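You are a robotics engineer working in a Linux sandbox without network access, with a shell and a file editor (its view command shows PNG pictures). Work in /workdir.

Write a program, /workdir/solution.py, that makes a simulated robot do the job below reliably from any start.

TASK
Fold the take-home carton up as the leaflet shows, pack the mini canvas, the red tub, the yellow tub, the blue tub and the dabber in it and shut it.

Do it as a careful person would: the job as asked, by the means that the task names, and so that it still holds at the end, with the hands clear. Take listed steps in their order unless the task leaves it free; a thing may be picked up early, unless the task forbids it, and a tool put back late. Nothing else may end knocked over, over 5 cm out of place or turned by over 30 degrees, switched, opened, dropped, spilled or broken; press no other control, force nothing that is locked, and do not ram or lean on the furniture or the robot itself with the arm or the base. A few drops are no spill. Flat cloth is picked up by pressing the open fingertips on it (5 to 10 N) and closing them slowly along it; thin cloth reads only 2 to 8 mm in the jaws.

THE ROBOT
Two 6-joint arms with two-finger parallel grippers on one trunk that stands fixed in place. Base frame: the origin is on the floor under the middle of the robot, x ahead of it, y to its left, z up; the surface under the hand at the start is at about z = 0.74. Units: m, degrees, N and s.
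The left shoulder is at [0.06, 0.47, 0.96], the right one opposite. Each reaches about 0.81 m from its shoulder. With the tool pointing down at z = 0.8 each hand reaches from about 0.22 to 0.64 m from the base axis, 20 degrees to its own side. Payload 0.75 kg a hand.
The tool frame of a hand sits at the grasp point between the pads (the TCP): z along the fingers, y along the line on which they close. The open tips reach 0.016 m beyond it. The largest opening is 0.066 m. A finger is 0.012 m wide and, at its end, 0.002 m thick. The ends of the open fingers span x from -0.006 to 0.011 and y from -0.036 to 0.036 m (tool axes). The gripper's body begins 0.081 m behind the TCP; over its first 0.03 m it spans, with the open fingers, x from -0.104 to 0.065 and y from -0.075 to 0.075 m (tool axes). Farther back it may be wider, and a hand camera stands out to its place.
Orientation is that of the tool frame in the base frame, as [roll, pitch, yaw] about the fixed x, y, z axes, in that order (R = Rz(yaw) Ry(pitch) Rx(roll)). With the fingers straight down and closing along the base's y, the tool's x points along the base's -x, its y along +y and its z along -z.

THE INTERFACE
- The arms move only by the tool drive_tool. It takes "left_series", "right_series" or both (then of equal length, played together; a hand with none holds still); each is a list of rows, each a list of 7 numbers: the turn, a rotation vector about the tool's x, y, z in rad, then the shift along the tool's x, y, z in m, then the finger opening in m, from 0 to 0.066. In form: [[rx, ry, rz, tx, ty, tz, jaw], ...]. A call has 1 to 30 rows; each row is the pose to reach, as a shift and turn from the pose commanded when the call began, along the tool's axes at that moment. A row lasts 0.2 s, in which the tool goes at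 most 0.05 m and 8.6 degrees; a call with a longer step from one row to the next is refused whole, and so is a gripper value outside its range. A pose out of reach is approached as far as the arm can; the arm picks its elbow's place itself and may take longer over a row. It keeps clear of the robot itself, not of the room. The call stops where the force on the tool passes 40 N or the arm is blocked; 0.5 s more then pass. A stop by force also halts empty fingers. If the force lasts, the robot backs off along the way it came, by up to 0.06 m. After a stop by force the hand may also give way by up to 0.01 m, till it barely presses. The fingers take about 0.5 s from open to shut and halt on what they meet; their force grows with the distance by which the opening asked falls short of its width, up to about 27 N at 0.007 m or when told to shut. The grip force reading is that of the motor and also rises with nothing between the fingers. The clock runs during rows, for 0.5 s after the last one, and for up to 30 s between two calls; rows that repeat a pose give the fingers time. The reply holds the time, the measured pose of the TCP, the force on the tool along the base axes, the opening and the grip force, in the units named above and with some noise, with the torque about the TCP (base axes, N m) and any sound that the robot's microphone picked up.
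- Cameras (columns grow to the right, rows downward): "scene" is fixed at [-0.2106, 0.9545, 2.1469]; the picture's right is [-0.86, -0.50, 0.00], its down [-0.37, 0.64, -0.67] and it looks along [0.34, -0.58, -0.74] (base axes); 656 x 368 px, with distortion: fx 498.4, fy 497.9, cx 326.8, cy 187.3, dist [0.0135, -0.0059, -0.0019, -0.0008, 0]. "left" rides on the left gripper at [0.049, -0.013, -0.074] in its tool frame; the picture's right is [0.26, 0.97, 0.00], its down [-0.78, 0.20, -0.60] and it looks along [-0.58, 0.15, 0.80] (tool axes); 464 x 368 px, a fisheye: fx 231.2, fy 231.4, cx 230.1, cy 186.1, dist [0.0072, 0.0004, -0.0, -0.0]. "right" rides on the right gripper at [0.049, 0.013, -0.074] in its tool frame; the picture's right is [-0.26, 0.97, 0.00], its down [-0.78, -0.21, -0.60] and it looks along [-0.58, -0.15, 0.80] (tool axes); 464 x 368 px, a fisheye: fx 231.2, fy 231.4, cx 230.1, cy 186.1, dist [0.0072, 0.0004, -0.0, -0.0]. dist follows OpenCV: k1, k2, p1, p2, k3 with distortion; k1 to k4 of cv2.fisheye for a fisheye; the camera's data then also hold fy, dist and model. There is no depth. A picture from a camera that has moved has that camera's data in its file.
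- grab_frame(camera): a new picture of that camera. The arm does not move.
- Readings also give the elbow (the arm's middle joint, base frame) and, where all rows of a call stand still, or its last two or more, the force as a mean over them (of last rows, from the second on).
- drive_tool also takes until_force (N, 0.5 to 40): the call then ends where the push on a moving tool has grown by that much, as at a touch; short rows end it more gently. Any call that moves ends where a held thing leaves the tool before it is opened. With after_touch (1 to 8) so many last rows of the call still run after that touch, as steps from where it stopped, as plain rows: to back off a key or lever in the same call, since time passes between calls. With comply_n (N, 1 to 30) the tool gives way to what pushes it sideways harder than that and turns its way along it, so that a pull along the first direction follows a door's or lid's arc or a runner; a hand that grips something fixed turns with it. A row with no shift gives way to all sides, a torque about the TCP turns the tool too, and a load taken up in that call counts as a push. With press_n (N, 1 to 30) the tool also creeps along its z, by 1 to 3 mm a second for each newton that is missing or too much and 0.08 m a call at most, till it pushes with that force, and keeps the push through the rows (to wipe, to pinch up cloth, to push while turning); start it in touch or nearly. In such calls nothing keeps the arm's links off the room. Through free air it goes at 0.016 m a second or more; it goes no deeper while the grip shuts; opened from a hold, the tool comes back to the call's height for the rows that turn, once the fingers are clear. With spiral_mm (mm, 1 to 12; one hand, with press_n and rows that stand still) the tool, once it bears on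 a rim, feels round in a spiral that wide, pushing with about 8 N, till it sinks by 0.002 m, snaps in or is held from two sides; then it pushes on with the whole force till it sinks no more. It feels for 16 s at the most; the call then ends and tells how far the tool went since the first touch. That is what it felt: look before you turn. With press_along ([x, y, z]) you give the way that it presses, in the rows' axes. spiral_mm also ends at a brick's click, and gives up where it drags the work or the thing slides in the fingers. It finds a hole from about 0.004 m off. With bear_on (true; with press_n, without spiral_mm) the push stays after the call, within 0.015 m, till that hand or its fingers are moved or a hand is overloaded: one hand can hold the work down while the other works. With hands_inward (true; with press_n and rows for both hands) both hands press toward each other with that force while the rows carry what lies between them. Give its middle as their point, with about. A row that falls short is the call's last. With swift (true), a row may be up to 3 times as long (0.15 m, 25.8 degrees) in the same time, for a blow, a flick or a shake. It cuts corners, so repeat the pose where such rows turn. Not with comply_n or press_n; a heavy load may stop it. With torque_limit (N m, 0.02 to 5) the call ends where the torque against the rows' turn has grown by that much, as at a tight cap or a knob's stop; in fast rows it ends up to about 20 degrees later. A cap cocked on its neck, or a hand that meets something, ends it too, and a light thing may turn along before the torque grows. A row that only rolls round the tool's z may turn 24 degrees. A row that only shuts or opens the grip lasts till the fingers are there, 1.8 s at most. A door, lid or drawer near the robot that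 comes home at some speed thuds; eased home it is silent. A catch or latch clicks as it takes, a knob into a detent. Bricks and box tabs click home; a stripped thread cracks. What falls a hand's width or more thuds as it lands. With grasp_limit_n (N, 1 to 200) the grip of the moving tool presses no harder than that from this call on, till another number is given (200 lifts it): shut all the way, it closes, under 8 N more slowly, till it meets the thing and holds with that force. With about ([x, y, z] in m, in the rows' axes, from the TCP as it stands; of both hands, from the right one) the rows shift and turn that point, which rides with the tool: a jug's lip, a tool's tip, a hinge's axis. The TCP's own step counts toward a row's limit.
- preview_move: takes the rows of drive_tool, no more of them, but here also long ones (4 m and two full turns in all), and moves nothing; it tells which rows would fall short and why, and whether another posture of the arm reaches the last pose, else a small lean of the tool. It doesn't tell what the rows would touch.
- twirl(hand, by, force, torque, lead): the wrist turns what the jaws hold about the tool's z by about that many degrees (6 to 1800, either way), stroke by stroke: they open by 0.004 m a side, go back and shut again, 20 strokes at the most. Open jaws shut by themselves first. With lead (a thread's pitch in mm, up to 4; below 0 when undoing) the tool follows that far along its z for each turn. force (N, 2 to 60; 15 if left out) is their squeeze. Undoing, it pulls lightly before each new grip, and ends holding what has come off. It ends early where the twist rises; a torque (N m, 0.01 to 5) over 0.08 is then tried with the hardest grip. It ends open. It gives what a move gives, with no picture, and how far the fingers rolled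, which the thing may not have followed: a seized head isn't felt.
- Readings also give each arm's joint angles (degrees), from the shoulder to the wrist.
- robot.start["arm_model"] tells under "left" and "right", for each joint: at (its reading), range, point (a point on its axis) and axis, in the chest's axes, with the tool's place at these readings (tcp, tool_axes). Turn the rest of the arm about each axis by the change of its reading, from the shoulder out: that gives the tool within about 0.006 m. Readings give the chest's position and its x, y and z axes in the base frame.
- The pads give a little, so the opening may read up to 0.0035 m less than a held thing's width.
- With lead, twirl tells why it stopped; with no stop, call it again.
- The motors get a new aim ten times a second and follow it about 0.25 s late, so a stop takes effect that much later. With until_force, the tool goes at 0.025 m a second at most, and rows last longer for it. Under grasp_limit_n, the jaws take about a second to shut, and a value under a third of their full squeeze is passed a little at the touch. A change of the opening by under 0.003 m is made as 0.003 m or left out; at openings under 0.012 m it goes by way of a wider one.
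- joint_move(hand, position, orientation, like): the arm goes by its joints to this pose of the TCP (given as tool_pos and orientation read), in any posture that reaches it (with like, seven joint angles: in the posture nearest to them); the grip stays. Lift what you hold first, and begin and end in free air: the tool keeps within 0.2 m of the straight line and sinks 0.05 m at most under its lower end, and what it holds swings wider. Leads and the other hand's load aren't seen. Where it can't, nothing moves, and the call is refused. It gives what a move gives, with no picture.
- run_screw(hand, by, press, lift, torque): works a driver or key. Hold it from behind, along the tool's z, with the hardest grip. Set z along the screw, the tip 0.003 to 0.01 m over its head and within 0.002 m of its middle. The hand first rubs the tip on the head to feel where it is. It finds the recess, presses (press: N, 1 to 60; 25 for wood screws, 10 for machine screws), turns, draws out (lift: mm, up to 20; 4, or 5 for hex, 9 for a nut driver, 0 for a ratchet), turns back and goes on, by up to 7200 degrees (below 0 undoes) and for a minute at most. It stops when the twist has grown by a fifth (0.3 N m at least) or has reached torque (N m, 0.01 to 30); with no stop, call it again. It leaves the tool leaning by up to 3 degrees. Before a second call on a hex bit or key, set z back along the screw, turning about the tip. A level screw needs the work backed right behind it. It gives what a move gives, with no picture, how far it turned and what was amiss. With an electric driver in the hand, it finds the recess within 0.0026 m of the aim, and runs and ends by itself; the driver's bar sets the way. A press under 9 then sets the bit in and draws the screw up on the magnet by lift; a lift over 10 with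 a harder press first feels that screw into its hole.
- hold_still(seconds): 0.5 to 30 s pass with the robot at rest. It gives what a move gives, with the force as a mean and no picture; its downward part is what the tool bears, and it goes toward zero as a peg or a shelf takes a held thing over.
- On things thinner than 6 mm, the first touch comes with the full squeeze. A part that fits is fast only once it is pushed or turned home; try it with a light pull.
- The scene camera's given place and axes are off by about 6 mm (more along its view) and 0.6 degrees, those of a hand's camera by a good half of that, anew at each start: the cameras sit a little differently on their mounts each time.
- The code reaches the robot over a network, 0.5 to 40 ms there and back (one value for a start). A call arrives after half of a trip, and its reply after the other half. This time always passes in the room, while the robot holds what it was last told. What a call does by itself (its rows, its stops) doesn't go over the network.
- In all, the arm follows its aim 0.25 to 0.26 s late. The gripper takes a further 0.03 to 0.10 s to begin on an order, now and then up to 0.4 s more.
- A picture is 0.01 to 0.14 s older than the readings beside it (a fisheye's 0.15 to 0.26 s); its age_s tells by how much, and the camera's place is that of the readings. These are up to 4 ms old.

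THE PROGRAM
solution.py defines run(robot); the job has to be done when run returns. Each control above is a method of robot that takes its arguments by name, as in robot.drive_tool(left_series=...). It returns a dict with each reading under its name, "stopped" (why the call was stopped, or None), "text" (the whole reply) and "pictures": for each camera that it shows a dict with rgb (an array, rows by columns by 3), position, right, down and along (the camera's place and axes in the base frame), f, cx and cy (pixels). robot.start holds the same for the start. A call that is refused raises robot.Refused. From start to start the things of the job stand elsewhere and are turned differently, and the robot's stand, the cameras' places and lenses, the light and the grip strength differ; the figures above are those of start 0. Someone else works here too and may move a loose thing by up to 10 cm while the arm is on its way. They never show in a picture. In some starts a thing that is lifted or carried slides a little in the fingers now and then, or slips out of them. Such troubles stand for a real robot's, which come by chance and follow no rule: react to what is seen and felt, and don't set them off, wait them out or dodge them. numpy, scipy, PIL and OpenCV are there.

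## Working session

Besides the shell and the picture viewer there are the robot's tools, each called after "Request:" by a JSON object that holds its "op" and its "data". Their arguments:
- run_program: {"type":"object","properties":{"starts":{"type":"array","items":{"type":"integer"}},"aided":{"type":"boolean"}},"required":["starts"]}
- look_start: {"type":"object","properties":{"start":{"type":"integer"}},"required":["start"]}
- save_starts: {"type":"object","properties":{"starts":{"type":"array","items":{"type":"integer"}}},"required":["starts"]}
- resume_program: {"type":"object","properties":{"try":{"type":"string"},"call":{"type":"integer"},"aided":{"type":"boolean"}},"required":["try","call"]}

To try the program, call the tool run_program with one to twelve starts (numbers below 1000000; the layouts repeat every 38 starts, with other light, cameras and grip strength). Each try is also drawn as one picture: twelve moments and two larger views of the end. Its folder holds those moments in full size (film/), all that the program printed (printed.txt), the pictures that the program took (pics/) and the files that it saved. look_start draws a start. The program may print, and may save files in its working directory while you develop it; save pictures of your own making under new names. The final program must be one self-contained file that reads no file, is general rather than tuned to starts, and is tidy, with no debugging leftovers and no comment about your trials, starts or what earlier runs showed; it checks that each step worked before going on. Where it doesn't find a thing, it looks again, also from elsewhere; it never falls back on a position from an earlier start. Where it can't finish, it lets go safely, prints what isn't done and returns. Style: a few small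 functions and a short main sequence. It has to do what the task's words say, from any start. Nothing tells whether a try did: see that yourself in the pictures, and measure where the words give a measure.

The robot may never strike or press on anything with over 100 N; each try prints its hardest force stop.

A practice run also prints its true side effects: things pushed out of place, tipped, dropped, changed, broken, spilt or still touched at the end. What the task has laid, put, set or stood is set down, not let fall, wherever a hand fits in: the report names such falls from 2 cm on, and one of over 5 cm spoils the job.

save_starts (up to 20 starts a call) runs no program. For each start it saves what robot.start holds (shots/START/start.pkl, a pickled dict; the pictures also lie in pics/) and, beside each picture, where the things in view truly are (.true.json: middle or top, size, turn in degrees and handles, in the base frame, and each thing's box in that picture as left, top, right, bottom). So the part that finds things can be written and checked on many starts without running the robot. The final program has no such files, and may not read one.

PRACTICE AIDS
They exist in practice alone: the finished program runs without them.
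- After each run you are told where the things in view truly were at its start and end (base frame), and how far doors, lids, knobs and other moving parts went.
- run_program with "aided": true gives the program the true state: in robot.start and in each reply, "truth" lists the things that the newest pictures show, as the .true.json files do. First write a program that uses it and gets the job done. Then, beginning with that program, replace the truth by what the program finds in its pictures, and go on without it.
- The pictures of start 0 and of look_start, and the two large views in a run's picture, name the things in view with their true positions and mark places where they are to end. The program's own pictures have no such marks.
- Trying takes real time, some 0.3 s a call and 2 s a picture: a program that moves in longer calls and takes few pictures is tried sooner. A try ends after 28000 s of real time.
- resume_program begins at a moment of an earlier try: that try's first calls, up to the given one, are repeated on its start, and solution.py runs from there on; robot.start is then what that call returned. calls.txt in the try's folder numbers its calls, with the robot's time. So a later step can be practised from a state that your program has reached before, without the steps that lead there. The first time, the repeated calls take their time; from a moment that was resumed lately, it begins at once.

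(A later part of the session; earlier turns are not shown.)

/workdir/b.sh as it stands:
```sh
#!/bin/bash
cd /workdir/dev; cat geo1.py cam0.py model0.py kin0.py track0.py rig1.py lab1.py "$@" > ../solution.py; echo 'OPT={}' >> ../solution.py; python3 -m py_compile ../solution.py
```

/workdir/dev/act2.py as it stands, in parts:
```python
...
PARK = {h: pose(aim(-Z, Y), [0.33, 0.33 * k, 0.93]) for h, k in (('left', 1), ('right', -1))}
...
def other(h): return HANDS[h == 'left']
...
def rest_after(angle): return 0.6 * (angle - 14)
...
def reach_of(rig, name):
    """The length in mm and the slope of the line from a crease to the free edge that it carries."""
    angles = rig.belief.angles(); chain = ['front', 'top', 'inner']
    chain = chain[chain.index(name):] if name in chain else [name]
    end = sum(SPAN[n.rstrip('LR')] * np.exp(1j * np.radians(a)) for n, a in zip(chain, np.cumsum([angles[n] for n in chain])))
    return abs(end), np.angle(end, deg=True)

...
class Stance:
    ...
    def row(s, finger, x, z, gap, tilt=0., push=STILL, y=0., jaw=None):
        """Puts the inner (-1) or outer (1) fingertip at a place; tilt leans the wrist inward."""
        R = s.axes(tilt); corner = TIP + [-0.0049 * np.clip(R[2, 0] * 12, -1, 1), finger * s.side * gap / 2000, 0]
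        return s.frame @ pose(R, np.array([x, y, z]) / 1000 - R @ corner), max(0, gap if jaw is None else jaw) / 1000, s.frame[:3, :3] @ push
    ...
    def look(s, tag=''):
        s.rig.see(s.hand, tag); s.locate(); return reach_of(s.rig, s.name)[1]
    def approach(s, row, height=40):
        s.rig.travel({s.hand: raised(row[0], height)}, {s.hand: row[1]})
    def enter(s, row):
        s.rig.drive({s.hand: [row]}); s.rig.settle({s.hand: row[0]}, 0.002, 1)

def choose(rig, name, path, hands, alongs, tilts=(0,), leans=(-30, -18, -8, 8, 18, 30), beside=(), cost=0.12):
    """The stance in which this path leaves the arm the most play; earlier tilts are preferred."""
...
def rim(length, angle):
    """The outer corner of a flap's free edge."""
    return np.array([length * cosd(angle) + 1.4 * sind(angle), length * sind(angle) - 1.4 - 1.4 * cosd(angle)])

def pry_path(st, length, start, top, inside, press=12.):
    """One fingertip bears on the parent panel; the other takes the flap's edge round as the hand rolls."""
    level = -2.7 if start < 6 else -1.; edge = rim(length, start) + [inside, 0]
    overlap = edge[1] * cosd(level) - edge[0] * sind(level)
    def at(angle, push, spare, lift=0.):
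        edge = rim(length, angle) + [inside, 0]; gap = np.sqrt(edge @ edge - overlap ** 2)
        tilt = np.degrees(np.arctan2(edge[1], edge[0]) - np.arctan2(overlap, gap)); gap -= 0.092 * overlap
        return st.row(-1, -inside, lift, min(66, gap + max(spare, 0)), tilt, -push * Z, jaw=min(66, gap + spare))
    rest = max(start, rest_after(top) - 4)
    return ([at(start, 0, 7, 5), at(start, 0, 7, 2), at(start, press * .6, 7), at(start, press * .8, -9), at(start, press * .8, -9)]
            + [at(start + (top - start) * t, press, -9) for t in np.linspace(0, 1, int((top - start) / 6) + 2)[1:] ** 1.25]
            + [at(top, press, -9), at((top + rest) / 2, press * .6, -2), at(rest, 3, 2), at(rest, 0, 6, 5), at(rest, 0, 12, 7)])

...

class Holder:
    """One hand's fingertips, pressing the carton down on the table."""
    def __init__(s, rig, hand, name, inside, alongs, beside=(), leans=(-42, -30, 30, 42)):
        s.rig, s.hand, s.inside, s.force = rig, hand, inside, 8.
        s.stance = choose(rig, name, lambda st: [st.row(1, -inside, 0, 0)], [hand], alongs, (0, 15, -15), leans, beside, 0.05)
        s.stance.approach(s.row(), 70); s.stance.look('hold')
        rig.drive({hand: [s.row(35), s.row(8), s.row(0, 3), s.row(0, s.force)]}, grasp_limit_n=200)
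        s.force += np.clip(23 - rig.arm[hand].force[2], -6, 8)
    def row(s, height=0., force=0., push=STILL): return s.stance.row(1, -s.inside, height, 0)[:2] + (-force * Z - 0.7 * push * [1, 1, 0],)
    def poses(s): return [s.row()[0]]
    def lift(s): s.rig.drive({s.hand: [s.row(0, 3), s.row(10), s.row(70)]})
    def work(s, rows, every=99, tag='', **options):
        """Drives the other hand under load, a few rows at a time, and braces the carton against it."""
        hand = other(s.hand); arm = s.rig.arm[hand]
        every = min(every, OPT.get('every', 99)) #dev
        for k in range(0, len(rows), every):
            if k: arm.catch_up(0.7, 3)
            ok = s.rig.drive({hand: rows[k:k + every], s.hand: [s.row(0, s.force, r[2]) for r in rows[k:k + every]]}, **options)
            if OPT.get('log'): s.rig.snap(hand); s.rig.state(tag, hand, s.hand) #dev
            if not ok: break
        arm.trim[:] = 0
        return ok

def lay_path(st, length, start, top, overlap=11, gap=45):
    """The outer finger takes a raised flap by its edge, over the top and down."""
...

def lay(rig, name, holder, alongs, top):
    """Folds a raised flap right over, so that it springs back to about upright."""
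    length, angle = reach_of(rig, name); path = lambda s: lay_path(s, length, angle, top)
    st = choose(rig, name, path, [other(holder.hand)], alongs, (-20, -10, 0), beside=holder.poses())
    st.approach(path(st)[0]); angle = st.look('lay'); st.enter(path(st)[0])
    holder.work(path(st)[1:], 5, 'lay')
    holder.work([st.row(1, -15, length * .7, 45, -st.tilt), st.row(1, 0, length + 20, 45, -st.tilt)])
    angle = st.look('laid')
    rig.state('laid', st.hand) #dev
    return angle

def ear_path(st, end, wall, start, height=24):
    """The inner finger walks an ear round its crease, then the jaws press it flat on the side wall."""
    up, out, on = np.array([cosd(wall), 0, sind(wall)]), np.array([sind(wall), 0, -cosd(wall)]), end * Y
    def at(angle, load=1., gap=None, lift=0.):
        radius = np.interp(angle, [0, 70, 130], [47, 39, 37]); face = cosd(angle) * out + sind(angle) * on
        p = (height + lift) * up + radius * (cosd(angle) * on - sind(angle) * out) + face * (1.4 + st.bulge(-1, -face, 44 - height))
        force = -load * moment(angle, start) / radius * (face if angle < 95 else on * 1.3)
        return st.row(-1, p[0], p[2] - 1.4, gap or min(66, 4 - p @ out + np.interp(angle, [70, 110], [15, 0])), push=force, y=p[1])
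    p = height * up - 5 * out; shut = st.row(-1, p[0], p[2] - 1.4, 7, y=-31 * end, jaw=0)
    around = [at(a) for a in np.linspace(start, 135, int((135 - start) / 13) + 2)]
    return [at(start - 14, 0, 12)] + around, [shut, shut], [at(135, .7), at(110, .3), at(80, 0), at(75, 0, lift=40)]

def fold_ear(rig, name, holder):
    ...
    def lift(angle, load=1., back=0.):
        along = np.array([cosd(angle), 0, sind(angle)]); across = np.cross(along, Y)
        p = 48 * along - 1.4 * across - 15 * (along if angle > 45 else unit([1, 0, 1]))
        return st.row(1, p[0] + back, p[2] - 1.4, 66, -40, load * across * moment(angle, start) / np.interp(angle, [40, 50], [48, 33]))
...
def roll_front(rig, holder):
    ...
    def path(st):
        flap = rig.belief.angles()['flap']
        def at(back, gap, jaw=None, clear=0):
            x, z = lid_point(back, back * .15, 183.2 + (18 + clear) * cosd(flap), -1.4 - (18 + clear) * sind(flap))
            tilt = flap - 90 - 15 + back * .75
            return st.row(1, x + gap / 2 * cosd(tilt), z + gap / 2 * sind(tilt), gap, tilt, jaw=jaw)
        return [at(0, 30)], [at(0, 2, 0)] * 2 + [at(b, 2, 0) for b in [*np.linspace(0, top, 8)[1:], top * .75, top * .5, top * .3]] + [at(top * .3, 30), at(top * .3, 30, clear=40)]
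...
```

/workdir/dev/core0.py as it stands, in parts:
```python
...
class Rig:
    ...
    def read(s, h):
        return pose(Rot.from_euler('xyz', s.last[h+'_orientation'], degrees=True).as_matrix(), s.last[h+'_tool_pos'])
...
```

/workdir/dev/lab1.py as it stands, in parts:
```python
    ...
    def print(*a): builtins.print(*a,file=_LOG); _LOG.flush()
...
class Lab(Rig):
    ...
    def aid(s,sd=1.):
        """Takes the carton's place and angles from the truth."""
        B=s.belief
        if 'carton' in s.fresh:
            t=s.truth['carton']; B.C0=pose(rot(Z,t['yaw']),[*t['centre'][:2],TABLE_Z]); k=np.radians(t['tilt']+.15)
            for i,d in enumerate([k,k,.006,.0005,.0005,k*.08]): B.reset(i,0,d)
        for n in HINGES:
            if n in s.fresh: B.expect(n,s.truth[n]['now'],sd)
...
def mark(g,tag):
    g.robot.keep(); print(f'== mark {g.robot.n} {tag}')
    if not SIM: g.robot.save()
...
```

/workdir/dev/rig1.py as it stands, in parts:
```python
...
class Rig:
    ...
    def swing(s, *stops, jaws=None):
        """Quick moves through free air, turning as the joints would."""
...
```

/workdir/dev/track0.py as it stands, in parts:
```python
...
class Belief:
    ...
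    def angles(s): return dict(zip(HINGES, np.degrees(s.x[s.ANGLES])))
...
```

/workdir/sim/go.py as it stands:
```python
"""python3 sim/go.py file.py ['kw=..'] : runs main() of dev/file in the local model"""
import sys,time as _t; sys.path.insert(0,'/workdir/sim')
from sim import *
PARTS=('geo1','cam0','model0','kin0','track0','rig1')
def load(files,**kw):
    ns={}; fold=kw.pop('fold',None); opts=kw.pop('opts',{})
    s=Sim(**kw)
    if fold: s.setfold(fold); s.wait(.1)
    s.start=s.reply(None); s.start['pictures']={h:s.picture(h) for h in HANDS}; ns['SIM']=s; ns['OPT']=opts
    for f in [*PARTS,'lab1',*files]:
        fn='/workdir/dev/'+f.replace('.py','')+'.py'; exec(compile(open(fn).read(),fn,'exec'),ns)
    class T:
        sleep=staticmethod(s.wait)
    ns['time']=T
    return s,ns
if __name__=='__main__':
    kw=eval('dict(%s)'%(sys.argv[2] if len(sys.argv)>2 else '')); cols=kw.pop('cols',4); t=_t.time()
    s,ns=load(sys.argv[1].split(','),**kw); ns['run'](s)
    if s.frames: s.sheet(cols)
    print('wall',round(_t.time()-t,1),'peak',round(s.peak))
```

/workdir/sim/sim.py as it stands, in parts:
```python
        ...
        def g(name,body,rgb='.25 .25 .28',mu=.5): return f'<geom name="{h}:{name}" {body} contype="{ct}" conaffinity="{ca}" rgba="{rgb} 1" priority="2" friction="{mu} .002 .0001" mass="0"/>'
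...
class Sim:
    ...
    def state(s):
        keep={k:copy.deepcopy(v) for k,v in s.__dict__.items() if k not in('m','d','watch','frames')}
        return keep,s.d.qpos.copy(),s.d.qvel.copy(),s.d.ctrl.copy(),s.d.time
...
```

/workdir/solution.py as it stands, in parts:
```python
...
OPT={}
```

```bash
cd /workdir; cp dev/act2.py dev/act3.py; python3 - <<'E'
import re
s=open('/workdir/dev/act3.py').read()
a=s.index('def pry_path'); b=s.index('class Holder')
s=s[:a]+s[b:]
a=s.index('def lay(rig'); b=s.index('def ear_path')
s=s[:a]+'''def scoop_path(st, length, start, push=8., top=50, gap=42, tilt=-12, jaw=None):
    """The outer finger pushes on the flap's cut edge and takes it up by friction."""
    floor = rim(length, start)[1] + 2.8
    def at(angle, inward=0., down=0., back=0., lift=0., jaw=None):
        x, z = rim(length, angle)
        return st.row(1, x + back - floor * .25, z - floor + lift, gap, tilt - st.tilt, np.array([-inward, 0, -down]), jaw=jaw)
    return ([at(start, back=7, lift=5)], [at(start, 0, 3, 6), at(start, push, 3), at(start, push, 2, jaw=jaw)],
            [at(start + (top - start) * t, push, jaw=jaw) for t in np.linspace(0, 1, 10)[1:] ** 1.3], [at(top * .7, 2), at(rest_after(top), back=10)])

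def scoop(rig, st, holder, length):
    angle = reach_of(rig, st.name)[1]
    for k in range(4):
        if angle > 13: break
        push, limit = VARIANTS[rig.variant % len(VARIANTS)]; rig.variant += 1; print('  scoop', st.name, push, limit) #dev
        st.enter(scoop_path(st, length, angle)[0][0]); angle = st.look('low')
        first, touch, up, back = scoop_path(st, length, angle, push, jaw=0 if limit < 100 else None); st.enter(first[0])
        holder.work(touch, tag='touch', grasp_limit_n=limit) and holder.work(up, 3 if OPT.get('fine') else 99, tag='up')
        holder.work(back, tag='back', grasp_limit_n=200); angle = st.look('scooped')
    return angle

def lay(rig, name, holder, alongs, top):
    """Folds a flap right over, so that it springs back to about upright."""
    length, angle = reach_of(rig, name); path = lambda s: lay_path(s, length, max(angle, 15), top)
    st = choose(rig, name, lambda s: scoop_path(s, length, 0)[0] + path(s), [other(holder.hand)], alongs, (-20, -10, 0), beside=holder.poses())
    st.approach(scoop_path(st, length, angle)[0][0]); st.look('lay'); angle = scoop(rig, st, holder, length)
    if angle < 10: return angle
    st.enter(path(st)[0])
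    holder.work(path(st)[1:], 5, 'lay')
    holder.work([st.row(1, -15, length * .7, 45, -st.tilt), st.row(1, 0, length + 20, 45, -st.tilt)])
    angle = st.look('laid')
    rig.state('laid', st.hand) #dev
    return angle

'''+s[b:]
open('/workdir/dev/act3.py','w').write(s)
E
cat > dev/g1.py <<'E'
VARIANTS=[(6,200),(3,3),(10,200),(5,5)]
def main(g):
    OPT['log']=1; OPT['fine']=1; A=lambda n:g.belief.angles()[n]
    def need(n,lo):
        g.aid(); assert A(n)>lo,(n,A(n))
    if not hasattr(g,'variant'): g.variant=int(g.robot.start['pictures']['left']['f']*1000)%4; g.swing(PARK)
    if A('bearR')<60:
        hd=Holder(g,'right','sideL',91,[-60])
        for n in ('sideR','sideL'):
            if A(n)<60: lay(g,n,hd,[50,70],140); need(n,60); mark(g,n)
        for n in ('bearL','bearR'): fold_ear(g,n,hd); need(n,70); mark(g,n)
        hd.lift(); mark(g,'back ears')
    if A('front')<80:
        hd=Holder(g,'left','sideL',91,[55])
        if A('top')<30: lay(g,'top',hd,[0],155); mark(g,'curled')
        for n in ('fearL','fearR'): 
            if A(n)<60: fold_ear(g,n,hd); need(n,70); mark(g,n)
        roll_front(g,hd)
        hd.lift(); mark(g,'front'); need('front',80)
    if OPT.get('upto')=='front': return
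    if A('flap')<60:
        hd=Holder(g,'right','wingL',80,[165])
        for n in ('wingR','wingL'): lay(g,n,hd,[265,285],165)
        lay(g,'flap',hd,[-30,0,30],165); hd.lift(); mark(g,'lid laid')
E
python3 sim/go.py act3,g1 "C=(.40,-.07,0),off=1,edge=.24,cols=8" 2>&1 | grep -v "^ see\|^      " | cut -c1-170
```

```text
 stance sideL right along -60 lean -30 tilt 0 side -1 score 13.0
 stance sideR left along 50 lean 8 tilt -20 side -1 score -11.4
   !! None ['left hand out of reach: row 5 too far']
  scoop sideR 6 200
   !! None ['left hand out of reach: row 1 too far']
   !! None ['left hand out of reach: row 1 too far']
   !! None ['left hand out of reach: row 1 too far']
   !! None ['left hand out of reach: row 1 too far']
   !! None ['left hand out of reach: row 1 too far']
#13 touch t=11.7 | l [54 85 98] e[-69 34 93] F[-2 2 2] gap 42.0/0 | hold 25 | | [0.4, -0.07, 0.741] 0 0
   !! None ['left hand out of reach: row 1 too far']
#15 up t=12.8 | l [36 105 99] e[-84 51 84] F[-1 2 2] gap 42.0/0 | hold 25 | | [0.4, -0.07, 0.741] 0 0
   !! None ['left hand out of reach: row 1 too far']
#17 up t=13.9 | l [56 107 98] e[-60 55 69] F[-2 2 3] gap 42.0/0 | hold 25 | | [0.4, -0.07, 0.742] 0 0
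   !! None ['left hand out of reach: row 1 too far']
#19 up t=15.0 | l [61 95 98] e[-45 43 55] F[-2 2 3] gap 42.0/0 | hold 25 | | [0.4, -0.07, 0.742] 0 0
   !! None ['left hand out of reach: row 1 too far']
#21 back t=15.9 | l [62 123 99] e[-67 70 76] F[-2 2 3] gap 42.0/0 | hold 24 | | [0.4, -0.07, 0.741] 0 0
  scoop sideR 3 3
   !! None ['left hand out of reach: row 1 too far']
   !! None ['left hand out of reach: row 1 too far']
   !! None ['left hand out of reach: row 1 too far']
   !! None ['left hand out of reach: row 1 too far']
   !! None ['left hand out of reach: row 1 too far']
#29 touch t=20.3 | l [63 91 98] e[-59 39 92] F[-2 2 2] gap 19.3/3 | hold 23 | | [0.4, -0.07, 0.741] 0 0
   !! None ['left hand out of reach: row 1 too far']
#31 up t=21.4 | l [46 110 99] e[-74 57 83] F[-2 2 2] gap 0.0/3 | hold 23 | | [0.4, -0.07, 0.741] 0 0
   !! None ['left hand out of reach: row 1 too far']
#33 up t=22.5 | l [62 108 98] e[-54 56 68] F[-1 2 2] gap 0.0/3 | hold 23 | | [0.4, -0.07, 0.742] 0 0
   !! None ['left hand out of reach: row 1 too far']
#35 up t=23.6 | l [62 93 98] e[-43 41 55] F[-2 2 2] gap 0.0/3 | hold 23 | | [0.401, -0.07, 0.741] 0 0
   !! None ['left hand out of reach: row 1 too far']
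#37 back t=24.5 | l [61 123 98] e[-67 70 75] F[-2 2 2] gap 42.0/0 | hold 23 | | [0.401, -0.07, 0.741] 0 0
  scoop sideR 10 200
   !! None ['left hand out of reach: row 1 too far']
   !! None ['left hand out of reach: row 1 too far']
   !! None ['left hand out of reach: row 1 too far']
   !! None ['left hand out of reach: row 1 too far']
   !! None ['left hand out of reach: row 1 too far']
#45 touch t=29.1 | l [36 76 98] e[-86 24 92] F[-1 2 2] gap 42.0/0 | hold 23 | | [0.401, -0.07, 0.741] 0 0
   !! None ['left hand out of reach: row 1 too far']
#47 up t=30.2 | l [20 96 99] e[-99 43 84] F[-1 2 2] gap 42.0/0 | hold 23 | | [0.401, -0.07, 0.741] 0 0
   !! None ['left hand out of reach: row 1 too far']
#49 up t=31.5 | l [51 107 98] e[-65 54 69] F[-1 2 2] gap 42.0/0 | hold 23 | | [0.401, -0.07, 0.741] 0 0
   !! None ['left hand out of reach: row 1 too far']
#51 up t=32.6 | l [57 97 98] e[-49 45 55] F[-2 2 2] gap 42.0/0 | hold 23 | | [0.401, -0.07, 0.741] 0 0
   !! None ['left hand out of reach: row 1 too far']
#53 back t=33.5 | l [61 123 98] e[-67 70 75] F[-2 2 2] gap 42.0/0 | hold 21 | | [0.401, -0.07, 0.741] 0 0
  scoop sideR 5 5
   !! None ['left hand out of reach: row 1 too far']
   !! None ['left hand out of reach: row 1 too far']
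   !! None ['left hand out of reach: row 1 too far']
   !! None ['left hand out of reach: row 1 too far']
   !! None ['left hand out of reach: row 1 too far']
#61 touch t=37.9 | l [56 86 97] e[-67 35 92] F[-1 2 2] gap 4.4/5 | hold 21 | | [0.401, -0.07, 0.741] 0 0
   !! None ['left hand out of reach: row 1 too far']
#63 up t=39.0 | l [39 107 98] e[-81 53 83] F[-1 1 2] gap 0.0/5 | hold 21 | | [0.401, -0.07, 0.741] 0 0
   !! None ['left hand out of reach: row 1 too far']
#65 up t=40.1 | l [58 109 98] e[-58 56 68] F[-1 2 2] gap 0.0/5 | hold 21 | | [0.401, -0.07, 0.742] 0 0
   !! None ['left hand out of reach: row 1 too far']
#67 up t=41.2 | l [61 94 97] e[-45 42 54] F[-2 2 2] gap 0.0/5 | hold 21 | | [0.401, -0.07, 0.741] 0 0
   !! None ['left hand out of reach: row 1 too far']
#69 back t=42.1 | l [61 123 98] e[-67 70 75] F[-2 2 2] gap 42.0/0 | hold 21 | | [0.401, -0.07, 0.741] 0 0
Traceback (most recent call last):
  File "/workdir/dev/lab1.py", line 84, in run
    try: main(g)
  File "/workdir/dev/g1.py", line 10, in main
    if A(n)<60: lay(g,n,hd,[50,70],140); need(n,60); mark(g,n)
  File "/workdir/dev/g1.py", line 5, in need
    g.aid(); assert A(n)>lo,(n,A(n))
AssertionError: ('sideR', np.float64(0.2))

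== mark 70 end
wall 28.7 peak 25
```

```bash
cd /workdir; python3 - <<'E'
s=open('/workdir/dev/act3.py').read()
s=s.replace("push=8., top=50, gap=42, tilt=-12, jaw=None","push=8., top=50, gap=56, tilt=-7, jaw=None")
open('/workdir/dev/act3.py','w').write(s)
E
cat > dev/g1.py <<'E'
VARIANTS=[(6,200),(3,3),(10,200),(5,5)]
def main(g):
    OPT['log']=1; OPT['fine']=1; A=lambda n:g.belief.angles()[n]
    def need(n,lo):
        g.aid(); assert A(n)>lo,(n,A(n))
    if not hasattr(g,'variant'): g.variant=int(g.robot.start['pictures']['left']['f']*1000)%4; g.swing(PARK)
    if A('fearR')<60:
        hd=Holder(g,'left','sideL',91,[55])
        for n in ('sideR','sideL'):
            if A(n)<60: lay(g,n,hd,[-50,-70],140); need(n,60); mark(g,n)
        if A('top')<30: lay(g,'top',hd,[0],155); mark(g,'curled')
        for n in ('fearL','fearR'): 
            if A(n)<60: fold_ear(g,n,hd); need(n,70); mark(g,n)
        hd.lift(); mark(g,'front ears')
    if A('bearR')<60:
        hd=Holder(g,'right','sideL',91,[-40])
        for n in ('bearL','bearR'): fold_ear(g,n,hd); need(n,70); mark(g,n)
        hd.lift(); mark(g,'back ears')
    if A('front')<80:
        hd=Holder(g,'left','sideL',91,[40])
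        roll_front(g,hd)
        hd.lift(); mark(g,'front'); need('front',80)
    if OPT.get('upto')=='front': return
    if A('flap')<60:
        hd=Holder(g,'right','wingL',80,[165])
        for n in ('wingR','wingL'): lay(g,n,hd,[265,285],165)
        lay(g,'flap',hd,[-30,0,30],165); hd.lift(); mark(g,'lid laid')
E
python3 sim/go.py act3,g1 "C=(.40,-.07,0),off=1,edge=.24,cols=8" 2>&1 | grep -v "^ see\|^      " | cut -c1-170 | uniq
```

```text
 stance sideL left along 55 lean 30 tilt 0 side 1 score 12.7
 stance sideR right along -70 lean 30 tilt -10 side 1 score 8.7
  scoop sideR 6 200
#12 touch t=10.8 | r [112 -66  6] e[-0 -1 0] F[10 2 -4] gap 56.5/2 | hold 28 | | [0.4, -0.07, 0.742] 0 0
#14 up t=11.9 | r [111 -66 15] e[-0 -0 -1] F[12 4 -7] gap 56.7/3 | hold 27 | sideR=10 | [0.4, -0.07, 0.741] 0 0
#16 up t=13.0 | r [106 -66 30] e[-1 -0 1] F[11 4 -6] gap 56.6/2 | hold 27 | sideR=30 | [0.4, -0.07, 0.741] 0 0
#18 up t=14.1 | r [95 -66 44] e[-1 -0 1] F[10 2 -4] gap 56.5/2 | hold 27 | sideR=51 | [0.4, -0.07, 0.742] 0 0
#20 back t=15.0 | r [120 -67 23] e[0 -1 -1] F[-4 -3 5] gap 56.0/0 | hold 26 | sideR=22 | [0.4, -0.07, 0.741] 0 0
#24 lay t=17.5 | r [94 -66 29] e[-4 -0 -4] F[7 3 -7] gap 45.3/1 | hold 25 | sideR=55 | [0.4, -0.07, 0.742] 0 0
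#26 lay t=19.0 | r [66 -67 36] e[-0 -2 -5] F[11  5 -10] gap 45.7/3 | hold 24 | sideR=95 | [0.398, -0.07, 0.742] -1 0
#28 lay t=20.3 | r [55 -67 33] e[8 -2 4] F[11 5 -4] gap 45.7/2 | hold 23 | sideR=116 | [0.396, -0.07, 0.742] -1 0
#30 t=21.4 | r [78 -65 74] e[1 -1 0] F[1 2 -6] gap 45.0/0 | hold 23 | sideR=61 | [0.394, -0.07, 0.741] -2 0
#31 laid t=21.6 | r [78 -65 74] e[1 -1 0] F[1 2 -6] gap 45.0/0 | | [0.394, -0.07, 0.741] -2 0
== mark 31 sideR
 stance sideL right along -50 lean -8 tilt -10 side -1 score 1.8
  scoop sideL 3 3
#39 touch t=27.2 | r [-114 -47  4] e[-1 -2 0] F[-8 -6 11] gap 53.5/3 | hold 23 | | [0.395, -0.07, 0.741] -2 0
#41 up t=28.3 | r [-117 -48  12] e[-4 -2 -2] F[-4 1 -8] gap 46.6/3 | hold 23 | sideL=10 | [0.395, -0.07, 0.741] -2 0
#43 up t=29.4 | r [-113 -47  27] e[-5 -2 -1] F[-6 -1 -7] gap 44.4/3 | hold 23 | sideL=28 | [0.395, -0.07, 0.742] -2 0
#45 up t=30.5 | r [-84 -46 47] e[12 -1 5] F[1 0 -6] gap 39.4/3 | hold 22 | sideL=23 | [0.395, -0.07, 0.741] -2 0
#47 back t=31.4 | r [-122 -46  21] e[-1 -1 -1] F[-0 -0 6] gap 56.0/0 | hold 21 | | [0.395, -0.07, 0.742] -2 0
#51 lay t=33.8 | r [-98 -48 30] e[-0 -3 -2] F[-2 0 -7] gap 45.4/2 | hold 22 | sideL=51 | [0.395, -0.07, 0.741] -2 0
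#53 lay t=35.3 | r [-64 -48 38] e[-0 -3 -1] F[-8 -6 7] gap 45.6/2 | hold 22 | sideL=100 | [0.395, -0.07, 0.742] -2 0
#55 lay t=36.6 | r [-42 -48 27] e[-1 -2 -0] F[-7 -6 11] gap 45.5/2 | hold 22 | sideL=139 | [0.395, -0.07, 0.742] -2 0
#57 t=37.7 | r [-69 -46 72] e[-0 -0 -0] F[4 6 -8] gap 45.0/0 | hold 20 | sideL=75 | [0.395, -0.07, 0.741] -2 0
#58 laid t=38.0 | r [-70 -46 71] e[-0 -0 -0] F[4 6 -8] gap 45.0/0 | | [0.395, -0.07, 0.741] -2 0
== mark 58 sideL
 stance top right along 0 lean -8 tilt -20 side -1 score 12.9
  scoop top 10 200
#65 touch t=43.4 | r [-6 -167  4] e[-1 1 1] F[-5 -14 10] gap 57.3/5 | hold 21 | front=2 top=-2 inner=-2 | [0.395, -0.07, 0.741] -2 0
#67 up t=44.5 | r [-6 -167  14] e[-1 1 0] F[-0 -9 -6] gap 57.2/5 | hold 21 | front=-0 top=6 inner=6 | [0.395, -0.07, 0.742] -2 0
#69 up t=45.6 | r [-6 -160  32] e[-1 3 3] F[-1 -9 -3] gap 57.1/4 | hold 21 | top=15 inner=21 | [0.395, -0.07, 0.742] -2 0
#71 up t=46.7 | r [-6 -140  50] e[-2 12 7] F[-1 -5 -0] gap 56.5/2 | hold 21 | top=25 inner=44 | [0.395, -0.07, 0.742] -2 0
#73 back t=47.6 | r [-5 -177  21] e[-1 -1 -1] F[0 -0 5] gap 56.0/0 | hold 19 | top=6 inner=18 | [0.395, -0.07, 0.742] -2 0
#78 lay t=51.0 | r [-7 -148  39] e[-2 5 2] F[0 -1 -7] gap 45.2/1 | hold 19 | front=2 top=22 inner=34 | [0.395, -0.07, 0.742] -2 0
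#80 lay t=52.5 | r [-6 -118  41] e[-1 0 -1] F[-4 -6 5] gap 45.4/2 | hold 19 | top=58 inner=46 | [0.395, -0.07, 0.742] -2 0
#82 lay t=54.0 | r [-6 -94 24] e[-1 -4 -2] F[-4 -7 9] gap 45.3/1 | hold 19 | front=-0 top=82 inner=71 | [0.395, -0.07, 0.741] -2 0
#84 lay t=54.7 | r [-6 -91 18] e[-1 -4 -2] F[-4 -8 9] gap 45.4/2 | hold 19 | top=90 inner=75 | [0.395, -0.07, 0.742] -2 0
#86 t=55.8 | r [-5 -124  74] e[-0 -0 -0] F[4 5 -7] gap 45.0/0 | hold 19 | top=46 inner=37 | [0.395, -0.07, 0.741] -2 0
#87 laid t=56.0 | r [-5 -124  75] e[-0 -0 -0] F[4 5 -7] gap 45.0/0 | | [0.395, -0.07, 0.741] -2 0
== mark 87 curled
 stance sideL right along -93.3 lean -8 tilt 0 side 1 score 7.2
#92 fearL t=61.0 | r [-109 -134  27] e[-12 -7 -5] F[-9 -9 7] gap 43.2/0 | hold 19 | top=36 inner=32 sideL=116 fearL=-4 | [0.396, -0.07, 0.742] -2 0
#94 fearL t=62.7 | r [-83 -46 44] e[2 21 10] F[-4 -5 7] gap 35.9/0 | hold 19 | top=46 inner=37 sideL=79 fearL=-0 | [0.396, -0.07, 0.741] -2 0
#96 pinch t=63.6 | r [-91 -46 38] e[6 11 12] F[-2 -2 12] gap 2.6/14 | hold 18 | sideL=91 | [0.396, -0.07, 0.741] -2 0
#98 back t=65.1 | r [-103 -117  72] e[-0 -0 -0] F[4 6 -9] gap 49.8/0 | hold 18 | sideL=75 | [0.396, -0.07, 0.741] -2 0
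#99 eared t=65.3 | r [-103 -116  71] e[-0 -0 -0] F[4 6 -9] gap 49.8/0 | | [0.396, -0.07, 0.741] -2 0
Traceback (most recent call last):
  File "/workdir/dev/lab1.py", line 84, in run
    try: main(g)
  File "/workdir/dev/g1.py", line 13, in main
    if A(n)<60: fold_ear(g,n,hd); need(n,70); mark(g,n)
  File "/workdir/dev/g1.py", line 5, in need
    g.aid(); assert A(n)>lo,(n,A(n))
AssertionError: ('fearL', np.float64(-0.0))

== mark 99 end
wall 44.8 peak 28
```

```bash
cd /workdir; python3 - <<'E'
s=open('/workdir/dev/g1.py').read()
s=s.replace("        if A('top')<30: lay(g,'top',hd,[0],155); mark(g,'curled')\n","")
s=s.replace("        roll_front(g,hd)\n","        if A('top')<30: lay(g,'top',hd,[0],155); mark(g,'curled')\n        roll_front(g,hd)\n")
s=s.replace("if A(n)<60: lay(g,n,hd,[-50,-70],140); need(n,60); mark(g,n)","for _ in range(2):\n                if A(n)<68: lay(g,n,hd,[-50,-70],140); g.aid()\n            need(n,60); mark(g,n)")
open('/workdir/dev/g1.py','w').write(s)
E
python3 sim/go.py act3,g1 "C=(.40,-.07,0),off=1,edge=.24,cols=8" 2>&1 | grep -v "^ see\|^      \| up t\| lay t\| touch t" | cut -c1-170 | uniq; ./b.sh act3.py g1.py
```

```text
 stance sideL left along 55 lean 30 tilt 0 side 1 score 12.7
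 stance sideR right along -70 lean 30 tilt -10 side 1 score 8.7
  scoop sideR 6 200
#20 back t=15.0 | r [120 -67 23] e[0 -1 -1] F[-4 -3 5] gap 56.0/0 | hold 26 | sideR=22 | [0.4, -0.07, 0.741] 0 0
#30 t=21.4 | r [78 -65 74] e[1 -1 0] F[1 2 -6] gap 45.0/0 | hold 23 | sideR=61 | [0.394, -0.07, 0.741] -2 0
#31 laid t=21.6 | r [78 -65 74] e[1 -1 0] F[1 2 -6] gap 45.0/0 | | [0.394, -0.07, 0.741] -2 0
 stance sideR right along -70 lean 18 tilt -20 side 1 score 12.6
#41 t=28.2 | r [68 -66 73] e[0 -0 0] F[1 2 -6] gap 45.0/0 | hold 22 | | [0.395, -0.07, 0.741] -2 0
#42 laid t=28.5 | r [69 -66 73] e[0 -0 0] F[1 2 -6] gap 45.0/0 | | [0.395, -0.07, 0.741] -2 0
== mark 42 sideR
 stance sideL right along -50 lean -8 tilt -10 side -1 score 2.4
  scoop sideL 3 3
#58 back t=38.1 | r [-122 -46  21] e[-1 -1 -1] F[-0 -0 6] gap 56.0/0 | hold 20 | sideL=24 | [0.396, -0.07, 0.741] -2 0
#68 t=44.4 | r [-69 -46 72] e[-0 -0 -0] F[4 6 -8] gap 45.0/0 | hold 20 | sideL=76 | [0.396, -0.07, 0.742] -2 0
#69 laid t=44.6 | r [-69 -46 71] e[-0 -0 -0] F[4 6 -8] gap 45.0/0 | | [0.396, -0.07, 0.741] -2 0
== mark 69 sideL
 stance sideL right along -93.3 lean -8 tilt 0 side -1 score 7.6
#74 fearL t=48.8 | r [-94 -125  32] e[1 -1 -0] F[-4 -6 7] gap 45.0/0 | hold 20 | sideL=88 fearL=51 | [0.396, -0.07, 0.742] -2 0
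#76 fearL t=50.5 | r [-86 -71 33] e[-1 -3 -1] F[-3 -13  7] gap 35.8/0 | hold 20 | sideL=84 fearL=136 | [0.396, -0.07, 0.742] -2 0
#78 pinch t=51.4 | r [-93 -63 30] e[3 -5 3] F[-4 -8 12] gap 3.7/14 | hold 19 | sideL=85 fearL=178 | [0.396, -0.07, 0.742] -2 0
#80 back t=52.9 | r [-101 -115  72] e[-0 -0 -0] F[4 6 -9] gap 50.5/0 | hold 19 | sideL=75 fearL=98 | [0.396, -0.07, 0.741] -2 0
#81 eared t=53.1 | r [-101 -115  72] e[-0 -0 -0] F[4 6 -9] gap 50.5/0 | | [0.396, -0.07, 0.741] -2 0
== mark 81 fearL
 stance sideR right along -93.3 lean 8 tilt -8 side 1 score 11.5
#87 fearR t=58.4 | r [101 -121  32] e[-1 4 0] F[4 -1 -7] gap 44.6/0 | hold 18 | sideR=77 fearR=55 | [0.396, -0.07, 0.742] -2 0
#89 fearR t=60.1 | r [98 -74 38] e[5 -5 2] F[-3 -12  5] gap 35.7/0 | hold 19 | sideR=69 fearR=135 | [0.396, -0.069, 0.742] -2 0
#91 pinch t=61.0 | r [113 -69 33] e[11 -11  8] F[-3 -6 9] gap 9.8/14 | hold 19 | sideR=56 fearR=172 | [0.396, -0.069, 0.742] -2 0
#93 back t=62.5 | r [118 -116  71] e[1 -1 1] F[-2 -0 -2] gap 50.3/0 | hold 19 | sideR=61 fearR=96 | [0.396, -0.069, 0.741] -2 0
#94 eared t=62.7 | r [119 -116  72] e[0 -1 1] F[-2 -0 -2] gap 50.3/0 | | [0.396, -0.069, 0.741] -2 0
== mark 94 fearR
== mark 95 front ears
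 stance sideL right along -40 lean 30 tilt 0 side -1 score 5.9
 stance sideL left along 93.3 lean 18 tilt -8 side -1 score 3.2
#103 bearL t=72.6 | l [-92 123 30] e[3 2 -0] F[-4 8 6] gap 46.2/0 | hold 23 | sideL=84 bearL=53 | [0.396, -0.069, 0.742] -2 0
#105 bearL t=74.3 | l [-86 67 32] e[-1 -0 0] F[-3 13 6] gap 35.7/0 | hold 24 | sideL=80 bearL=139 | [0.396, -0.069, 0.742] -2 0
#107 pinch t=75.2 | l [-95 62 30] e[2 4 3] F[-5 10 10] gap 3.7/14 | hold 22 | bearL=178 | [0.396, -0.069, 0.742] -2 0
#109 back t=76.7 | l [-101 112  70] e[-0 0 -0] F[4 -7 -8] gap 51.0/0 | hold 22 | sideL=75 bearL=98 | [0.396, -0.069, 0.741] -2 0
#110 eared t=76.9 | l [-101 112  69] e[-1 0 -0] F[4 -7 -8] gap 51.0/0 | | [0.396, -0.069, 0.741] -2 0
== mark 110 bearL
 stance sideR left along 93.3 lean -30 tilt 0 side -1 score -1.9
#116 bearR t=83.6 | l [99 114 40] e[-3 -6 1] F[1 2 -4] gap 47.6/0 | hold 20 | sideR=69 bearR=65 | [0.407, -0.079, 0.742] -1 0
#118 bearR t=85.3 | l [99 72 39] e[5 5 -0] F[-4 13 4] gap 34.2/0 | hold 21 | sideR=64 bearR=136 | [0.407, -0.079, 0.741] -1 0
#120 pinch t=86.2 | l [115 70 34] e[12 12 7] F[-5 8 8] gap 14.1/14 | hold 20 | sideR=52 bearR=166 | [0.407, -0.079, 0.742] -1 0
#122 back t=87.7 | l [119 110 76] e[1 1 -0] F[-4 3 4] gap 51.9/0 | hold 20 | sideR=61 bearR=91 | [0.407, -0.079, 0.741] -1 0
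#123 eared t=87.9 | l [119 110 76] e[1 1 -1] F[-4 4 4] gap 51.9/0 | | [0.407, -0.079, 0.741] -1 0
== mark 123 bearR
== mark 124 back ears
 stance sideL left along 40 lean 30 tilt 0 side -1 score 6.1
 stance top right along 0 lean -18 tilt -20 side -1 score 10.9
  scoop top 10 200
#142 back t=102.5 | r [-5 -177  22] e[-0 -1 -1] F[1 1 5] gap 56.0/0 | hold 26 | front=22 top=-6 inner=-10 | [0.407, -0.079, 0.741] -1 0
  scoop top 5 5
#156 back t=110.3 | r [-5 -162  64] e[0 -2 -0] F[3 3 -6] gap 56.0/0 | hold 24 | | [0.408, -0.079, 0.742] -1 0
  scoop top 6 200
#170 back t=117.5 | r [-4 -162  64] e[0 -2 -0] F[3 3 -6] gap 56.0/0 | hold 23 | | [0.408, -0.079, 0.742] -1 0
  scoop top 3 3
#184 back t=124.7 | r [-4 -161  64] e[0 -2 -0] F[3 3 -6] gap 56.0/0 | hold 22 | | [0.408, -0.08, 0.741] -1 0
== mark 185 curled
 stance front right along 0 lean -18 tilt 0 side -1 score 10.6
#190 hoist t=130.0 | r [-4 -125  45] e[1 -1 1] F[1 0 5] gap 66.0/0 | hold 22 | | [0.408, -0.08, 0.742] -1 0
#195 over t=134.1 | r [-14 -68 31] e[-9 12 -3] F[-3 -3 5] gap 40.5/0 | hold 21 | | [0.408, -0.08, 0.742] -1 0
#197 over t=135.4 | r [-11 -79 24] e[-6 13 -3] F[-3 -3 5] gap 13.1/0 | hold 22 | | [0.408, -0.08, 0.741] -1 0
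#199 pinch t=136.3 | r [-18 -71 24] e[-13 23 -3] F[-2 -2 -0] gap 0.0/16 | hold 22 | | [0.408, -0.08, 0.742] -1 0
#201 back t=137.4 | r [-5 -93 79] e[0 0 0] F[-0 1 -6] gap 30.0/0 | hold 21 | | [0.408, -0.08, 0.742] -1 0
#202 rolled t=137.6 | r [-5 -93 79] e[0 0 0] F[-0 1 -6] gap 30.0/0 | | [0.408, -0.08, 0.741] -1 0
== mark 203 front
Traceback (most recent call last):
  File "/workdir/dev/lab1.py", line 84, in run
    try: main(g)
  File "/workdir/dev/g1.py", line 24, in main
    hd.lift(); mark(g,'front'); need('front',80)
  File "/workdir/dev/g1.py", line 5, in need
    g.aid(); assert A(n)>lo,(n,A(n))
AssertionError: ('front', np.float64(15.7))

== mark 203 end
wall 85.1 peak 32
```

```bash
cd /workdir; sed -i "s/push, limit = VARIANTS\[rig.variant % len(VARIANTS)\]; rig.variant += 1;/push, limit = (3.5, 200) if st.name == 'top' else VARIANTS[rig.variant % len(VARIANTS)]; rig.variant += 1;/" dev/act3.py; ./b.sh act3.py g1.py
```

```text
(no output)
```

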